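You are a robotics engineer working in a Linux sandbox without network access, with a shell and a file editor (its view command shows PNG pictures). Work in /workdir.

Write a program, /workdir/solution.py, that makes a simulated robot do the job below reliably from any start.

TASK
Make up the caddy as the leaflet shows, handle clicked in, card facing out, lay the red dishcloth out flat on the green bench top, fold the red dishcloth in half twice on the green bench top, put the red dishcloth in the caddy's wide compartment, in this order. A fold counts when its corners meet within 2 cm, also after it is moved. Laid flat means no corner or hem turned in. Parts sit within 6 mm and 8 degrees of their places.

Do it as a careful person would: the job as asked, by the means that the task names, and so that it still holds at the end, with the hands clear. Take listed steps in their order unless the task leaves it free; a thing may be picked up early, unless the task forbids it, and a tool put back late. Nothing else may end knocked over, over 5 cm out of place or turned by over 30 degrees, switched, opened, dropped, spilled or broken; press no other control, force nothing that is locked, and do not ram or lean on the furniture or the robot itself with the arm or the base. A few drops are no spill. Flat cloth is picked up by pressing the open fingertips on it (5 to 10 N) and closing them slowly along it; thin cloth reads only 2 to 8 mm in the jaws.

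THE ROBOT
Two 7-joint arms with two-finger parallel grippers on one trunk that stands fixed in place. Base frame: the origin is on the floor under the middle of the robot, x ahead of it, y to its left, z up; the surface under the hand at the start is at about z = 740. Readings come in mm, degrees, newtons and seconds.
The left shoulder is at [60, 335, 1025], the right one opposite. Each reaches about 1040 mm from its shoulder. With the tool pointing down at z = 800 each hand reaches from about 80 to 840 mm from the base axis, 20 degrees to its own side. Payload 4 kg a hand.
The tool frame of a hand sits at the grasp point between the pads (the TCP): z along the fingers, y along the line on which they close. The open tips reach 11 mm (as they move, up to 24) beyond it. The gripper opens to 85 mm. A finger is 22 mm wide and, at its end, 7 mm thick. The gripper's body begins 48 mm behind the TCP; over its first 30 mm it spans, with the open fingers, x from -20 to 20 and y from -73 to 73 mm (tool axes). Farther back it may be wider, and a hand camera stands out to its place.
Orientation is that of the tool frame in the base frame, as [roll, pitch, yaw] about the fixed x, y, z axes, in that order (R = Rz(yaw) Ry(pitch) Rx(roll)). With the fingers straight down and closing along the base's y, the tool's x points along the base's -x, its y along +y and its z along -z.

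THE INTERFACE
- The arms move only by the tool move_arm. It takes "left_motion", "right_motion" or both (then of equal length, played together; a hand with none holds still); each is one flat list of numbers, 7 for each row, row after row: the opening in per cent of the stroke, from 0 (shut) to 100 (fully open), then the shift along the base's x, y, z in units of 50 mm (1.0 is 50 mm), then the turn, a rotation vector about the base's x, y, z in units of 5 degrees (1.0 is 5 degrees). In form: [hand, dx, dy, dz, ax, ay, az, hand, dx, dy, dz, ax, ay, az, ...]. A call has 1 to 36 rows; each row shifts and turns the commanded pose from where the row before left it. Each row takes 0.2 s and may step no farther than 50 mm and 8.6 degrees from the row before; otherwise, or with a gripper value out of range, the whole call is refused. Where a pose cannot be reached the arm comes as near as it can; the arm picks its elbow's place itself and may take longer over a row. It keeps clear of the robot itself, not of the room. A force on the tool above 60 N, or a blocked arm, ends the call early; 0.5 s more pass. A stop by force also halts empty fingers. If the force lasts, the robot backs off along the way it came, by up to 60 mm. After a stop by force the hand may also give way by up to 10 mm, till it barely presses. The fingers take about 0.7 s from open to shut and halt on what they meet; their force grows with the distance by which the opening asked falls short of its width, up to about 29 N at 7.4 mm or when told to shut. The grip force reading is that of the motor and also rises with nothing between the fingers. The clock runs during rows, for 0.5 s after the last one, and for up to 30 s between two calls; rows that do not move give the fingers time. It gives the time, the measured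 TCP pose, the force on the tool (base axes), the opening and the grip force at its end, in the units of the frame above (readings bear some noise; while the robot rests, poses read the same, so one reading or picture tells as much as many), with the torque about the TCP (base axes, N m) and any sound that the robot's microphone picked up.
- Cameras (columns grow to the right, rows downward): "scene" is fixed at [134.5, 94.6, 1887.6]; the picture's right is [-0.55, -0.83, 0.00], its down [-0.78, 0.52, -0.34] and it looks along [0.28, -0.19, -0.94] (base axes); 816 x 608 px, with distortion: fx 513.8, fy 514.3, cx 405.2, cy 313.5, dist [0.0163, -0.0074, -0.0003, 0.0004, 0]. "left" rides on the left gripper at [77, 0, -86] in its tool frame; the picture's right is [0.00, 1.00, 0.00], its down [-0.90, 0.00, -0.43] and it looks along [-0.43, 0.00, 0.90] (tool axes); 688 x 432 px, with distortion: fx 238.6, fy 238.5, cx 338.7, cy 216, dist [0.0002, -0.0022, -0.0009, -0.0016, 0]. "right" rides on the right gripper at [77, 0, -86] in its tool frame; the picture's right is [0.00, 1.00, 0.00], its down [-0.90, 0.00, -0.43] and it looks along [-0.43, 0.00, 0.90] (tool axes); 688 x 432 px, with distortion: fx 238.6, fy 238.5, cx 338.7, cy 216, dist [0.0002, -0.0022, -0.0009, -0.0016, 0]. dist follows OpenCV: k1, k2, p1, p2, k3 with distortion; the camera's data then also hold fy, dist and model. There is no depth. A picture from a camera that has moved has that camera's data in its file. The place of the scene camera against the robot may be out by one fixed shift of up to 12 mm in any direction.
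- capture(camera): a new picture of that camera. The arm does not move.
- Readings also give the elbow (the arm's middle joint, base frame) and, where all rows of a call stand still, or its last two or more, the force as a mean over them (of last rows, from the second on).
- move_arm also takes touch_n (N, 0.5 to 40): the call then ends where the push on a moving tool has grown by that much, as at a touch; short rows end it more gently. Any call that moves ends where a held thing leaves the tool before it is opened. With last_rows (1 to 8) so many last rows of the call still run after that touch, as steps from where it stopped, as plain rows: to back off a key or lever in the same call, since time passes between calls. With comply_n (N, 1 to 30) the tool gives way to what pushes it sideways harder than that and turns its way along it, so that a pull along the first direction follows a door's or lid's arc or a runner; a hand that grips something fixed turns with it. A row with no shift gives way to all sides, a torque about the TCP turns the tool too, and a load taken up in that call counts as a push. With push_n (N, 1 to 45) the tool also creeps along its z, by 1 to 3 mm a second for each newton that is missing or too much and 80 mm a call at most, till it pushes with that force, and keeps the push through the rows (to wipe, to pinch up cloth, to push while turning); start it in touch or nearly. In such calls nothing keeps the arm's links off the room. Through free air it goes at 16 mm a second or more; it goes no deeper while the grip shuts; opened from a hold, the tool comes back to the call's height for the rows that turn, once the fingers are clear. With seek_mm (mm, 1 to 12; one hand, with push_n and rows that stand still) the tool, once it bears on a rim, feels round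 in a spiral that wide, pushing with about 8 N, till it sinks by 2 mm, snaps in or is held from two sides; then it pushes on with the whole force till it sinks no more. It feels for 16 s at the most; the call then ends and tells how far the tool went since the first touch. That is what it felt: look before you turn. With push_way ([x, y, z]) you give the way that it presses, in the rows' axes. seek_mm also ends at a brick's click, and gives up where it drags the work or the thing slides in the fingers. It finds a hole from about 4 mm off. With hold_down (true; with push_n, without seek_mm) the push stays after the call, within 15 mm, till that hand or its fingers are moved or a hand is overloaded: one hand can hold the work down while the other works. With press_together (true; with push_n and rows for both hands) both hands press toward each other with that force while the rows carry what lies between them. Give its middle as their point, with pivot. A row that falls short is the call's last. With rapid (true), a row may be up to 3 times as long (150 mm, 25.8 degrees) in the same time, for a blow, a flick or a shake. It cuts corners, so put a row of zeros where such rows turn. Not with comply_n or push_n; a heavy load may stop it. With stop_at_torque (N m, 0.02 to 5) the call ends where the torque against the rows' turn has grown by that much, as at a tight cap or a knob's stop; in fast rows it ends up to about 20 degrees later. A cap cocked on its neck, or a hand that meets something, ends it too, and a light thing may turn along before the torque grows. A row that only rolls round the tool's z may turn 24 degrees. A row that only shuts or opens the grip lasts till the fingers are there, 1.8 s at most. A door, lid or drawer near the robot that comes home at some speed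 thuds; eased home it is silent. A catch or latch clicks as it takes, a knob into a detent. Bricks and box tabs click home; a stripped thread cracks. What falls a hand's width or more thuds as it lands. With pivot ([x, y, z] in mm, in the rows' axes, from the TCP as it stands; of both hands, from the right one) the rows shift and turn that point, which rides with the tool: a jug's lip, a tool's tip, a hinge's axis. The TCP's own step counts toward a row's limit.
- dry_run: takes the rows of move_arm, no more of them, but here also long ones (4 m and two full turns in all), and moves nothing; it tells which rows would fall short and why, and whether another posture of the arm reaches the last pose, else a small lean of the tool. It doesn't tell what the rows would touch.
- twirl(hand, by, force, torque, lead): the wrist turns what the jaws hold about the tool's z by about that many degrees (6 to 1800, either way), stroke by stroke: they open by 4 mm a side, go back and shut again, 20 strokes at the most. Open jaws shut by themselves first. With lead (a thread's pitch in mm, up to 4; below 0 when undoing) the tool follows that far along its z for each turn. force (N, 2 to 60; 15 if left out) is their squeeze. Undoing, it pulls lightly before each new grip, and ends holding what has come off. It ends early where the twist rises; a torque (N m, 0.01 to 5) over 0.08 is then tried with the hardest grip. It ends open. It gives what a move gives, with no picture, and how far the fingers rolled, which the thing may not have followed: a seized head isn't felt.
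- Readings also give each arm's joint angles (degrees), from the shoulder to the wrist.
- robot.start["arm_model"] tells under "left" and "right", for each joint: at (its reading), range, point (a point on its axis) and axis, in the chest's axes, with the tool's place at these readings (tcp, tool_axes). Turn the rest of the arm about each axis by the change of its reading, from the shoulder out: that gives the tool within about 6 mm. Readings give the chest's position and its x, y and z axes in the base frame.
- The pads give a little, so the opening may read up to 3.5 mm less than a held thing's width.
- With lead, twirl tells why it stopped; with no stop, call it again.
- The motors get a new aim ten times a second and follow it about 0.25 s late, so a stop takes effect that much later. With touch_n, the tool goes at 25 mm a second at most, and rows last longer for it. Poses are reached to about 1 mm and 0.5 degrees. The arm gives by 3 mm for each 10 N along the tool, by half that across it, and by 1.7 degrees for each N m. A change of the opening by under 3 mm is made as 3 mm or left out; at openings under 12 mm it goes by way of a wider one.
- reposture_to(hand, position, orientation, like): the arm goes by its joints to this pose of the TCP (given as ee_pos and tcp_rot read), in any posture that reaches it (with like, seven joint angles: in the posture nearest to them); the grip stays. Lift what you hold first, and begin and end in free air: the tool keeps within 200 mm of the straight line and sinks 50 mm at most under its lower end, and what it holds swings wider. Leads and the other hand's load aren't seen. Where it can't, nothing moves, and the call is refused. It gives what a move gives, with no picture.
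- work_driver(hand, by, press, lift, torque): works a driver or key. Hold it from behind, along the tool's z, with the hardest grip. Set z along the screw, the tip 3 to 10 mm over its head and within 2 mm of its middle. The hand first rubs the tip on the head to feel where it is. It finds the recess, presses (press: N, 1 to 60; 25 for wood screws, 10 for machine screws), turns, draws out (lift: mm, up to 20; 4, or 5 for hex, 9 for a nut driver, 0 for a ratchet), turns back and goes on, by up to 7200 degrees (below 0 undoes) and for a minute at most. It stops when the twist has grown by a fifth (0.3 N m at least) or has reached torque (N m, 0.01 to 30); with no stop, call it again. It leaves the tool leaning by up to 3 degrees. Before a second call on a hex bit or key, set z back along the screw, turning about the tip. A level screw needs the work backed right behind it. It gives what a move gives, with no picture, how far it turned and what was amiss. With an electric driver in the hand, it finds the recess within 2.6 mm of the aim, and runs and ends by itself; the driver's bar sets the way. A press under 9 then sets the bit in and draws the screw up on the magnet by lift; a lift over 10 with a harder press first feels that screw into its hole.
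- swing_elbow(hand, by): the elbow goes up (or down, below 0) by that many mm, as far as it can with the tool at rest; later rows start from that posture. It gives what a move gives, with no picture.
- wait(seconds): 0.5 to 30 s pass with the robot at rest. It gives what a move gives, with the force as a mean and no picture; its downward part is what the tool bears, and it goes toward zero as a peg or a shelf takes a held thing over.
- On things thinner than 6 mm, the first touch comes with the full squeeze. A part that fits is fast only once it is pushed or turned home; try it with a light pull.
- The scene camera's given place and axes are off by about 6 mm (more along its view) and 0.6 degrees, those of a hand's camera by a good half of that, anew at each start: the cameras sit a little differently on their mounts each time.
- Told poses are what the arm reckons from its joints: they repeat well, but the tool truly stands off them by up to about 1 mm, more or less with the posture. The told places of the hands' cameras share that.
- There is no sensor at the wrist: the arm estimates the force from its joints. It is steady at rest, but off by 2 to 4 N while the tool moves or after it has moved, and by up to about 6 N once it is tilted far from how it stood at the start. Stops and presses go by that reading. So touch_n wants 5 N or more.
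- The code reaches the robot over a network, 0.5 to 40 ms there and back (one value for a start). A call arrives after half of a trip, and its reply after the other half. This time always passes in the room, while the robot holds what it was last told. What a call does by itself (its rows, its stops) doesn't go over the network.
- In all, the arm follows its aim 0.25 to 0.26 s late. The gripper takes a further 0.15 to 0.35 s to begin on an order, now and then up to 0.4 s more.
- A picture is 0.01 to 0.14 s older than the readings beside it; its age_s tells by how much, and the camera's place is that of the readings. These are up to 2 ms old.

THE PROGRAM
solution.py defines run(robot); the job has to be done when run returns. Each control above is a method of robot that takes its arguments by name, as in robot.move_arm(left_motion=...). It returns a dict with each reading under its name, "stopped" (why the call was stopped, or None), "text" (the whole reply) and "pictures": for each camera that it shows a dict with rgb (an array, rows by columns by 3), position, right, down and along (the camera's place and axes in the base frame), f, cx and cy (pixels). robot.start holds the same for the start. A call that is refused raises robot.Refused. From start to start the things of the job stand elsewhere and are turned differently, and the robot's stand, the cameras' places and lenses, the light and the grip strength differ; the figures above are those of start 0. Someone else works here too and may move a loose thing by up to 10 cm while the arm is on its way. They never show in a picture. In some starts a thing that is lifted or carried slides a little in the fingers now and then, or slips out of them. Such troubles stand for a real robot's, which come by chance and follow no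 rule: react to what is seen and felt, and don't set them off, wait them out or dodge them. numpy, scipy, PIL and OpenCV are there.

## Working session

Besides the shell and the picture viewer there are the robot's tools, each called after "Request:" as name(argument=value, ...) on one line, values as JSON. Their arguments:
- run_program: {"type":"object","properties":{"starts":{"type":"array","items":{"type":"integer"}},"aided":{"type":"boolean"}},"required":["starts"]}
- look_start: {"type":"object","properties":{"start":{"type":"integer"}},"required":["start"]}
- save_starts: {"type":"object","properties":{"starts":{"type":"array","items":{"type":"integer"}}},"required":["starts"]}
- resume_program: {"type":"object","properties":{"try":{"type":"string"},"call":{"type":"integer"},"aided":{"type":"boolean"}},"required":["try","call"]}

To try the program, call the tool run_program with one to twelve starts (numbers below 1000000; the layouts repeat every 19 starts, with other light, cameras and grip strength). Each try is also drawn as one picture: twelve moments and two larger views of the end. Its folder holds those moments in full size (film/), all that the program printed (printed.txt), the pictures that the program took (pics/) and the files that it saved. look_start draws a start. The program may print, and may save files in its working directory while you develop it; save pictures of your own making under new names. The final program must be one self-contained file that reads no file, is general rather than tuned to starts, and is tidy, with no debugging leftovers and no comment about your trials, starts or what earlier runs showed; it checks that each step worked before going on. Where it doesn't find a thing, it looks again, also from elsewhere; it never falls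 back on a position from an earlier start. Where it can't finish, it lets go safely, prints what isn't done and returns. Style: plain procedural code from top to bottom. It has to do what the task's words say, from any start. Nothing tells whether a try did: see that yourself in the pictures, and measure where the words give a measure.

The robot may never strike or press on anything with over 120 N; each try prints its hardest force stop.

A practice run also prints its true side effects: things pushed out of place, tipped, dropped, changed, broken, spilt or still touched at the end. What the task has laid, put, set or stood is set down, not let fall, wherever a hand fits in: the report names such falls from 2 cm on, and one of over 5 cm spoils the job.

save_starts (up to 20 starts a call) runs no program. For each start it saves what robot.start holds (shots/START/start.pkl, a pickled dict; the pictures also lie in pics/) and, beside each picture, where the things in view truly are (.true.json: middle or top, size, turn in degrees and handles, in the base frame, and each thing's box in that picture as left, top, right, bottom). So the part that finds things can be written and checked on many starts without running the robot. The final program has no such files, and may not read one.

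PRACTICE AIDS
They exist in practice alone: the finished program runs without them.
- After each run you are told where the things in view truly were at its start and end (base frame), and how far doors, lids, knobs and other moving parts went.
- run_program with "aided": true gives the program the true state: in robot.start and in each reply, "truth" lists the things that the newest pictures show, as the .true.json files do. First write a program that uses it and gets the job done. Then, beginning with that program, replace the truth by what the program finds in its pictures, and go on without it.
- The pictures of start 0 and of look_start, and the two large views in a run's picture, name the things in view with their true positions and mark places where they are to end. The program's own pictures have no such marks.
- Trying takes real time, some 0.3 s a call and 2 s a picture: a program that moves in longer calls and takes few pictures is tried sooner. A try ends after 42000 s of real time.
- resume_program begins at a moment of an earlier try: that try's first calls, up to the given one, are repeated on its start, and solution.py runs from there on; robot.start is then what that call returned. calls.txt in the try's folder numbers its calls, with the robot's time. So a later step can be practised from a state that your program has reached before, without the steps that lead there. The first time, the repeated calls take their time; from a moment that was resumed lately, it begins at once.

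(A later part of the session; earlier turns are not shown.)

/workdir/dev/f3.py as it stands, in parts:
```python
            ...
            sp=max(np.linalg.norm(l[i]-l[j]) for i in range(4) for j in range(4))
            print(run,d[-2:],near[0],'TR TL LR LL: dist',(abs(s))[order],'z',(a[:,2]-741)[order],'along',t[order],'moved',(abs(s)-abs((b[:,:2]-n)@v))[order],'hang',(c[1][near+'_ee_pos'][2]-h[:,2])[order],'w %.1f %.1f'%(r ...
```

```bash
cd /workdir; cat src/d_see_parts.py src/e_assembly.py
```

```text
# ---------------------------------------------------------------- seeing rigid things

def on(place, xy):
    """A point or points of a thing's own frame on the bench; a place is x, y and yaw."""
    xy = np.asarray(xy, float)
    return place[:2] + xy[..., :1] * heading(place[2]) + xy[..., 1:2] * heading(place[2] + 90)


def edge(start, end, outward, drop, spacing=7.0):
    """Samples of a straight edge: point, tangent, outward way, and the height of the side below it."""
    start, end = np.array(start, float), np.array(end, float)
    count = max(2, int(np.linalg.norm(end - start) / spacing))
    return [[*point, *unit(end - start), *outward, drop] for point in np.linspace(start, end, count)]


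def box(half_x, half_y, z, drop, corner=3.0):
    ends = [edge((s * half_x, corner - half_y, z), (s * half_x, half_y - corner, z), (s, 0, 0), drop, min(7, half_y / 3))
            for s in (-1, 1)]
    sides = [edge((corner - half_x, s * half_y, z), (half_x - corner, s * half_y, z), (0, s, 0), drop) for s in (-1, 1)]
    return sum(ends + sides, [])


def ring(x, y, z, radius, drop, outward=1):
    ways = [heading(angle) for angle in range(0, 360, 15)]
    return [[x + radius * w[0], y + radius * w[1], z, *left_of(w), 0, *(outward * w), 0, drop] for w in ways]


def outline_of(name):
    """A thing's edges over its foot, the colour that sets it off, and the contrast to be expected."""
    if name == "caddy":
        edges = [e for e in box(154.3, 104.5, 40, 40, 14) if not (abs(e[0] - 50) < 42 and e[7] > 0)]
        edges += edge((18, 135.2, 36), (82, 135.2, 36), (0, 1, 0), 36, 4)
        for s in (-1, 1):
            edges += edge((50 + s * 36, 114, 36), (50 + s * 36, 131, 36), (s, 0, 0), 36, 4)
        return np.array([e for e in edges if e[0] > -48 or "insert" not in state]), "teal", 0.25
    if name == "insert":
        edges = box(40, 98, 30, 30) + sum((ring(HOLE_X, y, 30, r, 2, -1) for y, r in HOLES.values()), [])
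        return np.array(edges), "white", 0.4
    if name == "handle":
        edges = edge((-3, -52, 130), (-3, 52, 130), (0, 0, 1), 0)
        for s in (-1, 1):
            edges += edge((0, s * 91.5, 40), (0, s * 91.5, 80), (0, s, 0), 0, 4)
            edges += edge((-3, s * 60.3, 94), (-3, s * 60.3, 122), (0, s, 0), 0, 4)
            edges += edge((-3, s * 66, 85), (-3, s * 86, 85), (0, 0, 1), 0)
        return np.array(edges), "teal", 0.3
    if name == "card":
        ends = [edge((x, 0, 38), (x, 0, 50), (np.sign(x), 0, 0), 0, 3) for x in (-45, 45)]
        return np.array(sum(ends, []) + edge((-42, 0, 55), (42, 0, 55), (0, 0, 1), 0)), "pale", 0.2
    edges, colour, contrast = {"brush": (ring(0, 0, 45, 21.5, 3), "wood", 0.1),
                               "tub": (ring(0, 0, 99, 23.5, 20), "white", 0.4),
                               "bottle": (ring(0, 0, 128, 12.3, 10), "white", 0.5),
                               "pad": (box(31, 10, 49, 20), "green", 0.25),
                               "fallen pad": (box(31, 25, 20, 20), "green", 0.25)}[name]
    return np.array(edges), colour, contrast


def colour_map(picture, colour):
    """How much each pixel has of a colour, measured against the brightness round it."""
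    rgb = cv2.GaussianBlur(picture["rgb"].astype(np.float32), (0, 0), 0.7)
    return rgb @ np.float32(COLOURS[colour]) / (cv2.GaussianBlur(rgb.mean(2), (0, 0), 8) + 10)


def frame_of(place, foot):
    """The axes and the foot point of a thing; the place of a propped thing goes on with its rise, pitch and roll."""
    x, y, yaw, rise, pitch, roll = np.pad(place, (0, 6 - len(place)))
    return turn_matrix([0, 0, yaw]) @ turn_matrix([roll, -pitch, 0]), np.array([x, y, foot + rise])


def placed(edges, place, foot):
    """The points, tangents and outward ways of edges in the base frame."""
    axes, origin = frame_of(place, foot)
    return edges[:, :3] @ axes.T + origin, edges[:, 3:6] @ axes.T, edges[:, 6:9] @ axes.T


def apart(place, other_place):
    return np.linalg.norm(place[:2] - other_place[:2])


def search(picture, name, foot, near, radius, turn):
    """The place, within a radius and a turn of another, at which a thing's outline shows best."""
    edges, colour, contrast = outline_of(name)
    image = colour_map(picture, colour)[:picture["free rows"] + 10]
    size = np.linalg.norm(edges[:, :2], axis=1).max()
    step = 4.0 if size > 150 else 1.5
    margin, count = int(size / step) + 4, 2 * int(radius / step) + 1
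    half = (margin + count // 2) * step
    plans, best = {}, (-1.0, near[:3])

    def window(point):
        z = round(point[2])
        if z not in plans:
            plans[z] = plan_view(picture, image, near, half, z, step, np.nan)
        j, i = margin + np.round(point[:2] / step).astype(int)
        return plans[z][i:i + count, j:j + count]

    for yaw in near[2] + np.linspace(-turn, turn, 2 * int(np.radians(turn) * size / step / 2) + 1):
        points, _, outward = placed(edges[::1 + len(edges) // 80], [0, 0, yaw], foot)
        steps = [window(p - 1.6 * step * w) - window(p + 1.6 * step * w) for p, w in zip(points, outward)]
        score = np.nan_to_num(np.clip(np.array(steps) / contrast, -1, 1)).mean(0)
        i, j = np.unravel_index(score.argmax(), score.shape)
        if score[i, j] > best[0]:
            best = score[i, j], np.array([*(near[:2] + step * (np.array([j, i]) - count // 2)), yaw])
    return best[1]


def find_edges(picture, image, edges, place, foot, reach, contrast):
    """For the edges that the camera sees free: which they are, their normals, and the pixels where they lie."""
    points, tangent, outward = placed(edges, place, foot)
    pixels = project(picture, points)
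    normal = (project(picture, points + tangent) - pixels)[:, ::-1] * [1, -1]
    normal *= np.sign(np.sum(normal * (project(picture, points + outward) - pixels), 1))[:, None]
    normal /= np.linalg.norm(normal, axis=1)[:, None] + 1e-9
    to_camera = picture["position"] - points
    free = edges[:, 9] * np.sum(to_camera * outward, 1) < 0.6 * to_camera[:, 2]
    free &= (np.abs(pixels[:, 0] - picture["cx"]) < 330) & (pixels[:, 1] > 5) & (pixels[:, 1] < picture["free rows"])
    ticks = np.arange(-reach - 1, reach + 1.1, 0.25)
    lines = (pixels[:, None] + ticks[:, None] * normal[:, None]).astype(np.float32)
    profile = cv2.remap(image, lines[..., 0], lines[..., 1], cv2.INTER_CUBIC)
    fall, ticks = profile[:, :-8] - profile[:, 8:], ticks[4:-4]
    peak = fall.argmax(1)
    weights = np.clip(fall - 0.7 * fall.max(1)[:, None], 1e-9, None) * (np.abs(ticks - ticks[peak, None]) < 2)
    seen = free & (fall.max(1) > 0.3 * contrast) & (peak > 0) & (peak < len(ticks) - 1)
    offset = weights @ ticks / weights.sum(1)
    return seen, normal[seen], (pixels + offset[:, None] * normal)[seen], free


def fit(pictures, name, foot, place, calibrate=False):
    """Fits a thing's outline to pictures: its place, the share of agreeing edges on its worst axis, and the camera's mount."""
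    edges, colour, contrast = outline_of(name)
    images = [colour_map(picture, colour) for picture in pictures]
    count = len(place)
    leeway = np.array([200, 200, 50, 10, 15, 8][:count] + [1.0] + ([3, 3, 3, 0.2, 0.2, 0.2] if calibrate else []))
    change = np.zeros(len(leeway))

    def views(change):
        return [remounted(picture, change[-6:]) if calibrate else picture for picture in pictures]

    def misses(change):
        points = placed(edges, place + change[:count], foot)[0]
        return np.concatenate([np.sum((project(view, points[seen]) - pixels) * normal, 1) + change[count]
                               for view, (seen, normal, pixels, _) in zip(views(change), found)])

    for reach in (9, 6, 3, 2) if len(leeway) > 4 else (5, 3, 2):
        found = [find_edges(view, image, edges, place + change[:count], foot, reach, contrast)
                 for view, image in zip(views(change), images)]
        change = least_squares(lambda c: np.append(misses(c), c / leeway), change, loss="soft_l1", f_scale=0.3).x
    facing = np.abs(edges[:, 6:9])
    agreeing = (np.abs(misses(change)) < 1) @ np.concatenate([facing[f[0]] for f in found])
    due = np.maximum(sum(f[3] @ facing for f in found), facing.sum(0) / 4)
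    return place + change[:count], min(agreeing[due > 0] / due[due > 0]), change[count + 1:]


def spot(picture, name, foot, near, radius, turn):
    """A thing's place in a picture, or None where it does not show well; of two likely places, the nearer counts."""
    turn = 0 if name in HOLES else turn
    fits = [fit([picture], name, foot, search(picture, name, foot, near, *leeway), not picture["calibrated"])
            for leeway in ((15, min(turn, 6)), (radius, turn))]
    place, share, _ = max(fits, key=lambda found: found[1] - apart(found[0], near) / 1000)
    if name == "insert" and picture["calibrated"]:
        fits = [fit([picture], name, foot, np.append(place, [abs(pitch) * 0.7, pitch, 0])) for pitch in (0, 15, -15)]
        propped, agreement, _ = max(fits, key=lambda found: found[1])
        print("propped", propped, "%.2f %.2f" % (agreement, share))  #D
        if agreement > share:
            place, share = propped if np.linalg.norm(propped[4:]) > 5 else place, agreement
    print("spot", name, place, "%.2f" % share, ERR(name, place))  #D
    if name in HOLES:
        place[2] = near[2]
    return place if share > 0.55 else None


def caddy_unmoved():
    """Whether those edges of the caddy that the left hand has in view are where they were."""
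    edges, colour, contrast = outline_of("caddy")
    picture = take("left")
    seen, _, _, free = find_edges(picture, colour_map(picture, colour), edges, state["caddy"], BENCH_Z, 3, contrast)
    print("unmoved", seen.sum(), free.sum())  #D
    return seen.sum() > 0.4 * free.sum() + 2


def locate(hand, name, foot, near):
    """Finds a thing from above, with a held part kept high; where it does not show, from higher up and other sides."""
    aim, turn, z = VIEWS[name]
    z = max(z, here(hand)[2]) if hand in state["holds"] else z
    height = foot + outline_of(name)[0][:, 2].mean()
    views = [(0, 0, 100, 15), (0, 90, 170, 60), (-45, 60, 170, 90), (45, 60, 170, 90)]
    for _ in range(6):
        swing, rise, radius, leeway = views[0]
        picture = look(hand, [*on(near, aim), height], z + rise, near[2] + turn + swing)
        place = spot(picture, name, foot, near, radius, leeway)
        if place is None:
            views = views[1:] + views[:1]
        elif rise or apart(place, near) > 25:
            near, views = place, sorted(views, key=lambda view: view[1])
        else:
            return place
    raise Trouble(f"the {name} is not to be seen")


def calibrate(hand, caddy):
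    """Finds how a hand's camera sits on its mount, and the caddy's place, from five views of its rim."""
    views = [((0, 100), 960, 180), ((0, -60), 1000, 180), ((0, -10), 930, 90), ((0, 60), 960, 10), ((50, 90), 910, 110)]
    for _ in range(3):
        pictures = [look(hand, [*(caddy[:2] + shift), BENCH_Z + 40], z, 180 + SIDE_OF[hand] * (yaw - 180))
                    for shift, z, yaw in views]
        place, share, mount = fit(pictures, "caddy", BENCH_Z, caddy, calibrate=True)
        print("calibrate", hand, place, "%.2f" % share, mount, ERR("caddy", place))  #D
        if share > 0.7:
            state["mount"][hand] = mount
            return place
        caddy = locate(hand, "caddy", BENCH_Z, caddy)
    raise Trouble("the caddy is not to be seen")


def bench_corner(picture):
    """The bench top's front right corner, a finger's breadth inside of where its green begins."""
    def first_rise(slope):
        return np.flatnonzero(slope > 0.4 * slope.max())[0] + 15

    red, green, blue = np.moveaxis(picture["rgb"].astype(np.float32) + 20, 2, 0)
    middle, half = np.array([400, -400]), 400
    plan = plan_view(picture, np.log(green * green / (red * blue)), middle, half, BENCH_Z)
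    along_y, along_x = np.gradient(cv2.GaussianBlur(np.clip(plan, 0, 0.25), (0, 0), 4))
    front = 170 + first_rise(np.median(along_x[400:750, 170:450], 0))
    return middle - half + [front, 100 + first_rise(np.median(along_y[100:500, front + 20:front + 250], 1))]


# ---------------------------------------------------------------- moving the caddy

def survey(hand, name, foot, near, turn):
    """Finds a large thing from high above its side of the bench; gives its place and the picture."""
    for shift in ((0, 0), (50, 0), (-40, 80), (0, -100)):
        picture = look(hand, [*(near[:2] + shift), BENCH_Z], 1080, 180)
        place = spot(picture, name, foot, near, 220, turn)
        if place is not None:
            return place, picture
    raise Trouble(f"the {name} is not to be seen")


def slide_caddy(path, hold):
    """Slides the caddy over the bench top with the right hand, from the first place of a path to its last."""
    point, z, wide = hold
    steps = [p for a, b in zip(path, path[1:]) for p in np.linspace(a, b, 2 + int(abs(b[2] - a[2]) / 10))]
    turn = min(range(-810, 811, 180),
               key=lambda t: max(abs(p[2] + t - easy_yaw("right", on(p, point))) for p in steps))
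    poses = [pose(on(p, point), z + 2, p[2] + turn) for p in steps]
    set_opening("right", min(85, wide + 25))
    go_to("right", shifted(poses[0], dz=42), 950)
    move("right", shifted(poses[0], dz=-2), touch_n=10)
    grip("right", 0)
    print("caddy grip", width("right"), here("right") - poses[0])  #D
    if abs(width("right") - wide) < 4:
        with suppress(Setback):
            move("right", *poses, speed=120, turn=30)
        move("right", shifted(here("right"), dz=-2))
    grip("right", min(85, wide + 25))
    move("right", shifted(here("right"), dz=50))
    travel("right", at_height(here("right"), 950))


def bring_caddy(goal, hold, turn_at=None):
    """Brings the caddy to a place, turning it clear of the cloth and with its pocket away from the robot."""
    for _ in range(4):
        caddy = state["caddy"] = locate("right", "caddy", BENCH_Z, state["caddy"])
        caddy[2] = wrap(caddy[2] + 90) - 90
        if apart(goal, caddy) < 15 and abs(goal[2] - caddy[2]) < 4:
            return
        turning = turn_at is not None and abs(goal[2] - caddy[2]) > 10
        detour = [np.append(turn_at, caddy[2]), np.append(turn_at, goal[2])] if turning else []
        slide_caddy([caddy, *detour, goal], hold)
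        state["caddy"] = goal
    raise Trouble("the caddy could not be moved")


def heap_edge(picture):
    """How far to the right the cloth reaches."""
    cloth = see_cloth(picture, [state["front"] + 230, 30])
    if cloth is None:
        raise Trouble("the dishcloth is not to be seen")
    print("heap", cloth["outline"].min(0), cloth["outline"].max(0))  #D
    state["cloth"] = cloth["middle"]
    return cloth["outline"][:, 1].min()


def set_caddy_beside_cloth(edge, yaw, hold):
    """Stands the caddy at a yaw just clear of the cloth, where the left arm reaches it; gives the cloth's edge."""
    front = state["front"]
    for _ in range(3):
        turn_at = [front + 155, min(state["caddy"][1] - 40, edge - 215)]
        bring_caddy(np.array([front + 150, edge - 180, yaw]), hold, turn_at)
        edge = heap_edge(look("right", [front + 220, edge - 130, BENCH_Z], 1080, 180))
        if edge - state["caddy"][1] > 160:
            rest("right")
            return edge
    raise Trouble("the dishcloth does not come clear of the caddy")


# ---------------------------------------------------------------- making up the caddy

def hold_pose(name, place, foot, lean):
    """The left hand's pose when it holds a part that stands at a place."""
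    part = PARTS[name]
    axes, origin = frame_of(place, foot)
    tips = origin + axes @ part["tips"]
    yaw = nearest_yaw("left", tips, place[2] + part["turn"], 360, easy_yaw("left", tips))
    p = pose(tips, tips[2], yaw, -lean * heading(yaw) - np.degrees(axes[:2, 2]))
    p[:3] -= TIP * tool_axes(p)[:, 2]
    return p


def look_at_seat(name):
    """Finds anew what takes a part: the insert for the round things, the caddy for the rest."""
    base = "insert" if name in HOLES else "caddy"
    state[base] = locate("left", base, CADDY_Z if name in HOLES else BENCH_Z, state[base])


def home_of(name):
    """A part's place in the caddy and the height of its foot."""
    base, home = state["insert" if name in HOLES else "caddy"], PARTS[name]["home"]
    return np.append(on(base, home), base[2]), CADDY_Z + home[2]


def lean_for(name, place):
    """The lean of the grip that suits the arm both where the part stands and over its place in the caddy."""
    def strain(lean):
        near = stretch_of("left", hold_pose(name, place, TRAY_Z, lean))
        far = stretch_of("left", shifted(hold_pose(name, *home_of(name), lean), dz=60))
        return abs(lean - PARTS[name]["lean"]) + 5 * max(0, 252 - near) + max(0, far - 688)
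    return min(range(-30, 36), key=strain)


def carry_height(name):
    return CLEAR_Z + PARTS[name]["tips"][2] + TIP


def let_go_of(name):
    grip("left", PARTS[name]["width"] + 14)
    move("left", shifted(here("left"), dz=35), speed=80)
    travel("left", at_height(here("left"), 940))


def pick_up(name, p):
    """Grips a part and lifts it clear; tells whether it is in the jaws."""
    wide = PARTS[name]["width"]
    set_opening("left", min(85, wide + 22))
    go_to("left", shifted(p, dz=35))
    move("left", p, touch_n=8)
    grip("left", 0)
    print("grip", name, width("left"), here("left") - p)  #D
    if abs(width("left") - wide) > 4 or width("left") < 0.3 or here("left")[2] > p[2] + 6:
        grip("left", min(85, wide + 22))
        travel("left", at_height(here("left"), 940))
        return False
    state["holds"]["left"] = wide / 3
    move("left", shifted(p, dz=35), speed=60)
    travel("left", at_height(p, carry_height(name)))
    return True


def carry_to_seat(name, lean):
    """Carries a held part over its seat, keeping well in from the bench's edge; gives the pose in which it sits."""
    start, end = here("left"), at_height(hold_pose(name, *home_of(name), lean), carry_height(name))
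    stations = [start + share * (end - start) for share in (0.2, 0.8)]
    travel("left", *[shifted(p, max(0, state["front"] + 130 - p[0]) * AHEAD) for p in stations], end)
    if not caddy_unmoved():
        state["caddy"] = locate("left", "caddy", BENCH_Z, state["caddy"])
        if name in HOLES:
            look_at_seat(name)
    return hold_pose(name, *home_of(name), lean)


def lower_into_seat(name, p):
    """Lowers a held part into its seat, feeling round for it where it meets the rim; tells whether it went in."""
    depth = PARTS[name]["depth"]
    go_to("left", shifted(p, dz=depth + 25), carry_height(name))
    if name in HOLES:
        shifts = [d * heading(p[3] + angle) for d, angle in ((0, 0), (2, 0), (2, 180), (2, 90), (2, 270), (4, 0), (4, 180))]
    else:
        way = heading(p[3] + (0 if name in ("insert", "pad") else 90))
        shifts = [d * way for d in ((0, 2) if name == "insert" else (0, 1.5, -1.5, 3, -3))]
    for shift in shifts:
        aim = shifted(p, shift)
        move("left", shifted(aim, dz=depth + 12), speed=60)
        move("left", shifted(aim, dz=-3), speed=15, touch_n=6)
        print("seat", name, here("left") - p, force("left"), TRUE(name))  #D
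        if here("left")[2] < p[2] + depth - 12:
            return True
        move("left", at_height(here("left"), p[2] + depth + 12), speed=60)
    return False


def click_in():
    """Pushes the handle down, harder each time, until its catches are heard to take."""
    for _ in range(4):
        if not state["clicked"]:
            move("left", shifted(here("left"), dz=-10), speed=10, touch_n=12)
            print("push", here("left"), force("left"), state["clicked"])  #D
    return state["clicked"]


def set_back(name, p):
    go_to("left", shifted(p, dz=45), carry_height(name))
    move("left", shifted(p, dz=-2), speed=20, touch_n=6)
    let_go_of(name)


def fell_into_seat(name, lean):
    """Whether a part that has left the fingers was already so deep in its seat that it can only have gone home."""
    offset = here("left") - hold_pose(name, *home_of(name), lean)
    return name != "handle" and np.linalg.norm(offset[:2]) < 6 and offset[2] < PARTS[name]["depth"] - 10


def stand_pad_up(near):
    """Takes the pad, fallen on its side near a place, back to the tray and stands it up there; gives where it stands."""
    stand = np.append(on(state["tray"], (-50, 0)), 0)
    for _ in range(5):
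        lying = spot(look("left", [*near[:2], BENCH_Z], 1080, 180), "fallen pad", BENCH_Z + 3, near, 280, 90)
        if lying is None:
            break
        lying[2] = wrap(lying[2], 180)
        on_tray = apart(lying, stand) < 30 and abs(lying[2]) < 20
        lying = locate("left", "fallen pad", TRAY_Z if on_tray else BENCH_Z, lying)
        if on_tray:
            way = heading(lying[2] + 90)
            source = pose(lying[:2] - 23 * way, TRAY_Z + 26, lying[2] + 270, 45 * way)
            goal = pose(stand[:2] + 15 * LEFTWARD, TRAY_Z + 48, 270, -45 * LEFTWARD)
        else:
            source = within_reach("left", pose(lying, BENCH_Z + 27, nearest_yaw("left", lying, lying[2] + 90)))
            goal = pose(stand, TRAY_Z + 27, nearest_yaw("left", stand, 90))
        state["taken"] = "pad", goal
        with suppress(Slipped):
            if pick_up("pad", source):
                set_back("pad", goal)
                if on_tray:
                    break
        near = np.append(here("left")[:2], 0)
    return stand


def find_part(name, near):
    """Finds a part where it stands; the pad is stood up first if it does not."""
    try:
        return locate("left", name, TRAY_Z, near)
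    except Trouble:
        if name != "pad":
            raise
    return locate("left", name, TRAY_Z, stand_pad_up(near))


def install(name):
    """Takes a part from the tray to its place; one that slips or will not go in is found and gripped anew."""
    print("=====", name)  #D
    x, y, turn = PARTS[name]["tray"]
    place = np.append(on(state["tray"], (x, y)), state["tray"][2] + turn)
    for _ in range(6):
        look_at_seat(name)
        place = find_part(name, place)
        lean = lean_for(name, place)
        source = hold_pose(name, place, TRAY_Z, lean)
        state.update(clicked=False, taken=(name, source))
        try:
            if not pick_up(name, source):
                continue
            if not lower_into_seat(name, carry_to_seat(name, lean)) or (name == "handle" and not click_in()):
                set_back(name, source)
                continue
        except Slipped:
            print("SLIPPED", here("left"), TRUE(name))  #D
            if not fell_into_seat(name, lean):
                place = place[:3] + (here("left") - source)[[0, 1, 3]]
                grip("left", PARTS[name]["width"] + 14)
                continue
        let_go_of(name)
        print("home", name, "lean", lean, TRUE(name))  #D
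        if name != "insert":
            return
        home, foot = home_of(name)
        place = state["insert"] = locate("left", name, foot, home)
        if apart(place, home) < 6 and len(place) == 3:
            return
    raise Trouble(f"the {name} does not go into its place")


def survey_bench():
    """Finds the tray, the caddy, the bench's edges and the cloth; gives how far to the right the cloth reaches."""
    for hand in HANDS:
        ready_arm(hand)
    state["tray"], _ = survey("left", "insert", TRAY_Z, np.array([470.0, 380.0, 0.0]), 40)
    caddy, picture = survey("right", "caddy", BENCH_Z, np.array([480.0, -230.0, 0.0]), 180)
    state["caddy"] = calibrate("right", caddy)
    picture = remounted(picture, state["mount"]["right"])
    state["front"], state["right end"] = bench_corner(picture)
    print("bench", state["front"], state["right end"])  #D
    return heap_edge(picture)


def park_caddy():
    """Stands the caddy at the right end of the bench and notes the room that is then free for the cloth."""
    rest("left")
    bring_caddy(np.array([state["front"] + 165, max(state["right end"] + 130, -460), 0]), BY_POCKET)
    state["tray edge"] = on(state["tray"], [(95, -110), (-195, -110)])[:, 1].min()
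    state["middle"] = np.array([state["front"] + 180, (state["tray edge"] + state["caddy"][1] + 135) / 2])


def make_up_caddy():
    edge = set_caddy_beside_cloth(survey_bench(), -90, BY_CHANNEL)
    state["caddy"] = calibrate("left", state["caddy"])
    for name in PARTS:
        if name == "pad":
            rest("left")
            set_caddy_beside_cloth(edge, 0, BY_POCKET)
        install(name)
    park_caddy()
```

```bash
cd /workdir; ls runs | sed 's/_start.*//' | sort -u | tr '\n' ' '; python dev/f3.py 042 044 2>&1 | sed 's/TR TL LR LL: //; s/along[^]]*] //' 
```

```text
002 003 004 005 006 007 008 009 010 011 012 013 014 015 016 017 018 019 020 021 022 023 024 025 026 027 028 029 030 031 032 033 034 035 036 037 038 039 040 041 042 043 044 045 046 047 048 049 050 051 052 053 054 055 056 057 042 31 r dist [146. 146. 149. 147.] z [7. 2. 5. 0.] moved [29. 35. 30. 34.] hang [137. 140. 145. 149.] w 6.5 5.1 x [ 5. -1.  1. -6.] y [ 0.  1. -2.  1.] 11
042 33 r dist [148. 149. 145. 151.] z [4. 7. 0. 6.] moved [41. 32. 36. 28.] hang [139. 144. 156. 159.] w 3.6 3.6 x [11.  5. -8. -9.] y [-8. -1.  5.  5.] 26
042 33 r dist [147. 147. 152. 143.] z [3. 7. 2. 0.] moved [29. 45. 29. 33.] hang [141. 137. 154. 139.] w 4.0 4.0 x [  4.   2. -10.   4.] y [ 4. -6.  8. -4.] 20
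042 34 r dist [150. 147. 154. 142.] z [9. 1. 1. 1.] moved [35. 37. 29. 29.] hang [137. 138. 157. 140.] w 4.0 4.0 x [  5.   2. -11.   3.] y [ 2. -5.  4. -2.] 17
042 35 r dist [146. 148. 149. 147.] z [2. 1. 0. 0.] moved [33. 28. 34. 27.] hang [138. 140. 142. 143.] w 4.4 4.4 x [ 2. -3.  2. -2.] y [ 2. -4. -2.  2.] 9
042 36 r dist [146. 147. 152. 143.] z [2. 3. 0. 2.] moved [37. 27. 29. 25.] hang [141. 143. 161. 143.] w 5.5 4.7 x [  5.   4. -12.   3.] y [ 2. -4.  8. -6.] 21
042 37 r dist [149. 146. 145. 152.] z [1. 2. 0. 0.] moved [29. 31. 30. 25.] hang [140. 131. 143. 143.] w 3.8 3.5 x [ 3.  2.  1. -6.] y [-2. -1.  6. -3.] 12
042 38 r dist [147. 149. 146. 149.] z [7. 3. 3. 0.] moved [34. 43. 33. 40.] hang [134. 135. 141. 146.] w 4.0 4.0 x [ 4. -1.  1. -4.] y [ 3. -2. -5.  5.] 11
042 39 r dist [146. 150. 144. 152.] z [2. 2. 0. 0.] moved [28. 32. 26. 32.] hang [137. 134. 146. 162.] w 6.5 4.8 x [ 11.   1.   3. -16.] y [-9.  1. -3. 10.] 33
042 40 r dist [147. 142. 146. 149.] z [5. 6. 0. 3.] moved [33. 31. 34. 31.] hang [138. 133. 145. 147.] w 4.9 4.1 x [ 4.  6. -0. -9.] y [ 0. -2.  0.  2.] 16
042 41 r dist [150. 146. 152. 141.] z [ 3. 10.  0.  5.] moved [40. 27. 30. 26.] hang [130. 137. 141. 136.] w 3.5 3.5 x [12. -6. -2. -5.] y [-6.  2. -4.  6.] 22
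042 42 r dist [149. 149. 144. 151.] z [2. 2. 0. 0.] moved [30. 34. 30. 33.] hang [140. 141. 143. 144.] w 4.1 4.1 x [ 2. -2.  2. -2.] y [-4.  3.  1.  0.] 9
044 55 r dist [149. 148. 149. 143.] z [ 6. 10.  0.  2.] moved [33. 28. 32. 26.] hang [143. 141. 145. 141.] w 4.3 4.1 x [-0.  1. -0. -0.] y [ 2. -3.  0.  0.] 14
044 56 r dist [150. 147. 153. 142.] z [3. 8. 0. 5.] moved [34. 25. 31. 23.] hang [140. 142. 157. 143.] w 4.8 4.4 x [  4.   2. -10.   2.] y [  5. -11.  13.  -8.] 27
044 56 r dist [147. 148. 147. 142.] z [ 3. 13.  0. 12.] moved [30. 43. 26. 32.] hang [130. 141. 141. 139.] w 4.4 4.0 x [ 9. -3. -3. -3.] y [-4.  1. -2.  4.] 21
044 58 r dist [147. 148. 153. 142.] z [2. 6. 0. 2.] moved [30. 28. 27. 25.] hang [139. 138. 159. 140.] w 4.0 4.0 x [  6.   2. -12.   3.] y [-9.  5. -4.  8.] 20
044 58 r dist [142. 149. 142. 153.] z [3. 5. 2. 0.] moved [33. 32. 33. 22.] hang [129. 141. 130. 157.] w 7.2 4.4 x [ 79. -25. -15. -40.] y [-2. -0. -6.  9.] 120
044 58 r dist [143. 149. 145. 151.] z [8. 2. 0. 0.] moved [29. 30. 22. 23.] hang [136. 139. 156. 173.] w 2.9 2.9 x [ 25.  18. -22. -20.] y [-29. -30.  34.  26.] 79
044 58 r dist [147. 142. 151. 146.] z [7. 5. 0. 0.] moved [31. 43. 31. 30.] hang [139. 136. 145. 144.] w 4.8 4.8 x [ 2.  0.  0. -4.] y [ 1.  0. -2.  0.] 8
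044 59 r dist [152. 144. 151. 146.] z [1. 7. 0. 0.] moved [35. 30. 34. 29.] hang [139. 139. 143. 143.] w 4.8 4.5 x [ 5. -3.  3. -6.] y [-4.  3. -1.  1.] 13
044 61 r dist [152. 146. 147. 148.] z [1. 2. 0. 0.] moved [34. 31. 33. 30.] hang [139. 139. 142. 145.] w 4.0 4.0 x [ 3. -3.  1. -2.] y [-2.  3.  0. -1.] 9
044 62 r dist [146. 148. 151. 144.] z [9. 1. 4. 0.] moved [31. 29. 27. 28.] hang [136. 138. 158. 138.] w 4.5 4.5 x [  4.   4. -14.   6.] y [ 0. -6. 10. -6.] 25
044 63 r dist [126. 133. 131. 130.] z [2. 3. 0. 0.] moved [-2.  1. -3.  2.] hang [155. 157. 166. 163.] w 2.9 2.9 x [ 3.  1. -3. -2.] y [-6. -0. -3. 10.] 17
044 63 r dist [148. 145. 151. 144.] z [2. 2. 0. 2.] moved [33. 28. 29. 29.] hang [141. 138. 163. 142.] w 11.5 4.7 x [  4.   7. -15.   3.] y [-1. -5. 12. -7.] 28
044 63 r dist [144. 134. 147. 133.] z [3. 2. 2. 0.] moved [36. 33. 29. 30.] hang [140. 126. 178. 164.] w 10.8 10.4 x [ 16.  30. -31. -16.] y [-26. -38.  47.  18.] 105
044 63 r dist [144. 141. 139. 155.] z [15. 19.  0.  1.] moved [31. 29. 31. 27.] hang [134. 129. 143. 153.] w 11.5 4.3 x [  1.  10.  -1. -10.] y [ 0.  2. -4.  0.] 28
044 63 r dist [142. 142. 142.  87.] z [5. 1. 0. 0.] moved [39. 29. 37. 21.] hang [128. 138. 131. 151.] w 5.0 4.7 x [  9.  -1.   9. -16.] y [ -5. -11.  -9.  26.] 43
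044 64 r dist [149. 141. 144. 151.] z [3. 2. 0. 0.] moved [32. 31. 32. 31.] hang [140. 123. 145. 139.] w 4.4 4.4 x [  8.  10.   6. -24.] y [-10.  -3.  -8.  22.] 46
044 64 r dist [143. 149. 150. 143.] z [2. 4. 0. 0.] moved [24. 27. 25. 25.] hang [134. 142. 159. 141.] w 12.7 4.0 x [  5.   5. -15.   5.] y [-2. -8. 16. -6.] 31
044 64 r dist [142. 144. 151. 142.] z [17. 11.  0.  5.] moved [33. 25. 29. 25.] hang [130. 138. 144. 137.] w 6.0 4.0 x [ 3.  0. -1. -2.] y [ 0. -2. -1.  3.] 16
044 66 r dist [147. 148. 151. 144.] z [2. 2. 0. 0.] moved [34. 29. 26. 28.] hang [135. 140. 155. 138.] w 4.5 4.5 x [  9.   0. -12.   3.] y [-9.  6. -5.  9.] 21
044 66 r dist [149. 148. 152. 144.] z [2. 4. 0. 0.] moved [33. 44. 30. 32.] hang [142. 124. 159. 143.] w 4.5 4.0 x [  1.  17. -15.  -2.] y [  6. -16.  10.  -0.] 42
044 66 r dist [148. 145. 147. 148.] z [2. 2. 0. 0.] moved [38. 28. 35. 27.] hang [137. 138. 145. 144.] w 4.8 4.8 x [ 3.  0. -1. -3.] y [-2.  4.  2. -2.] 8
```

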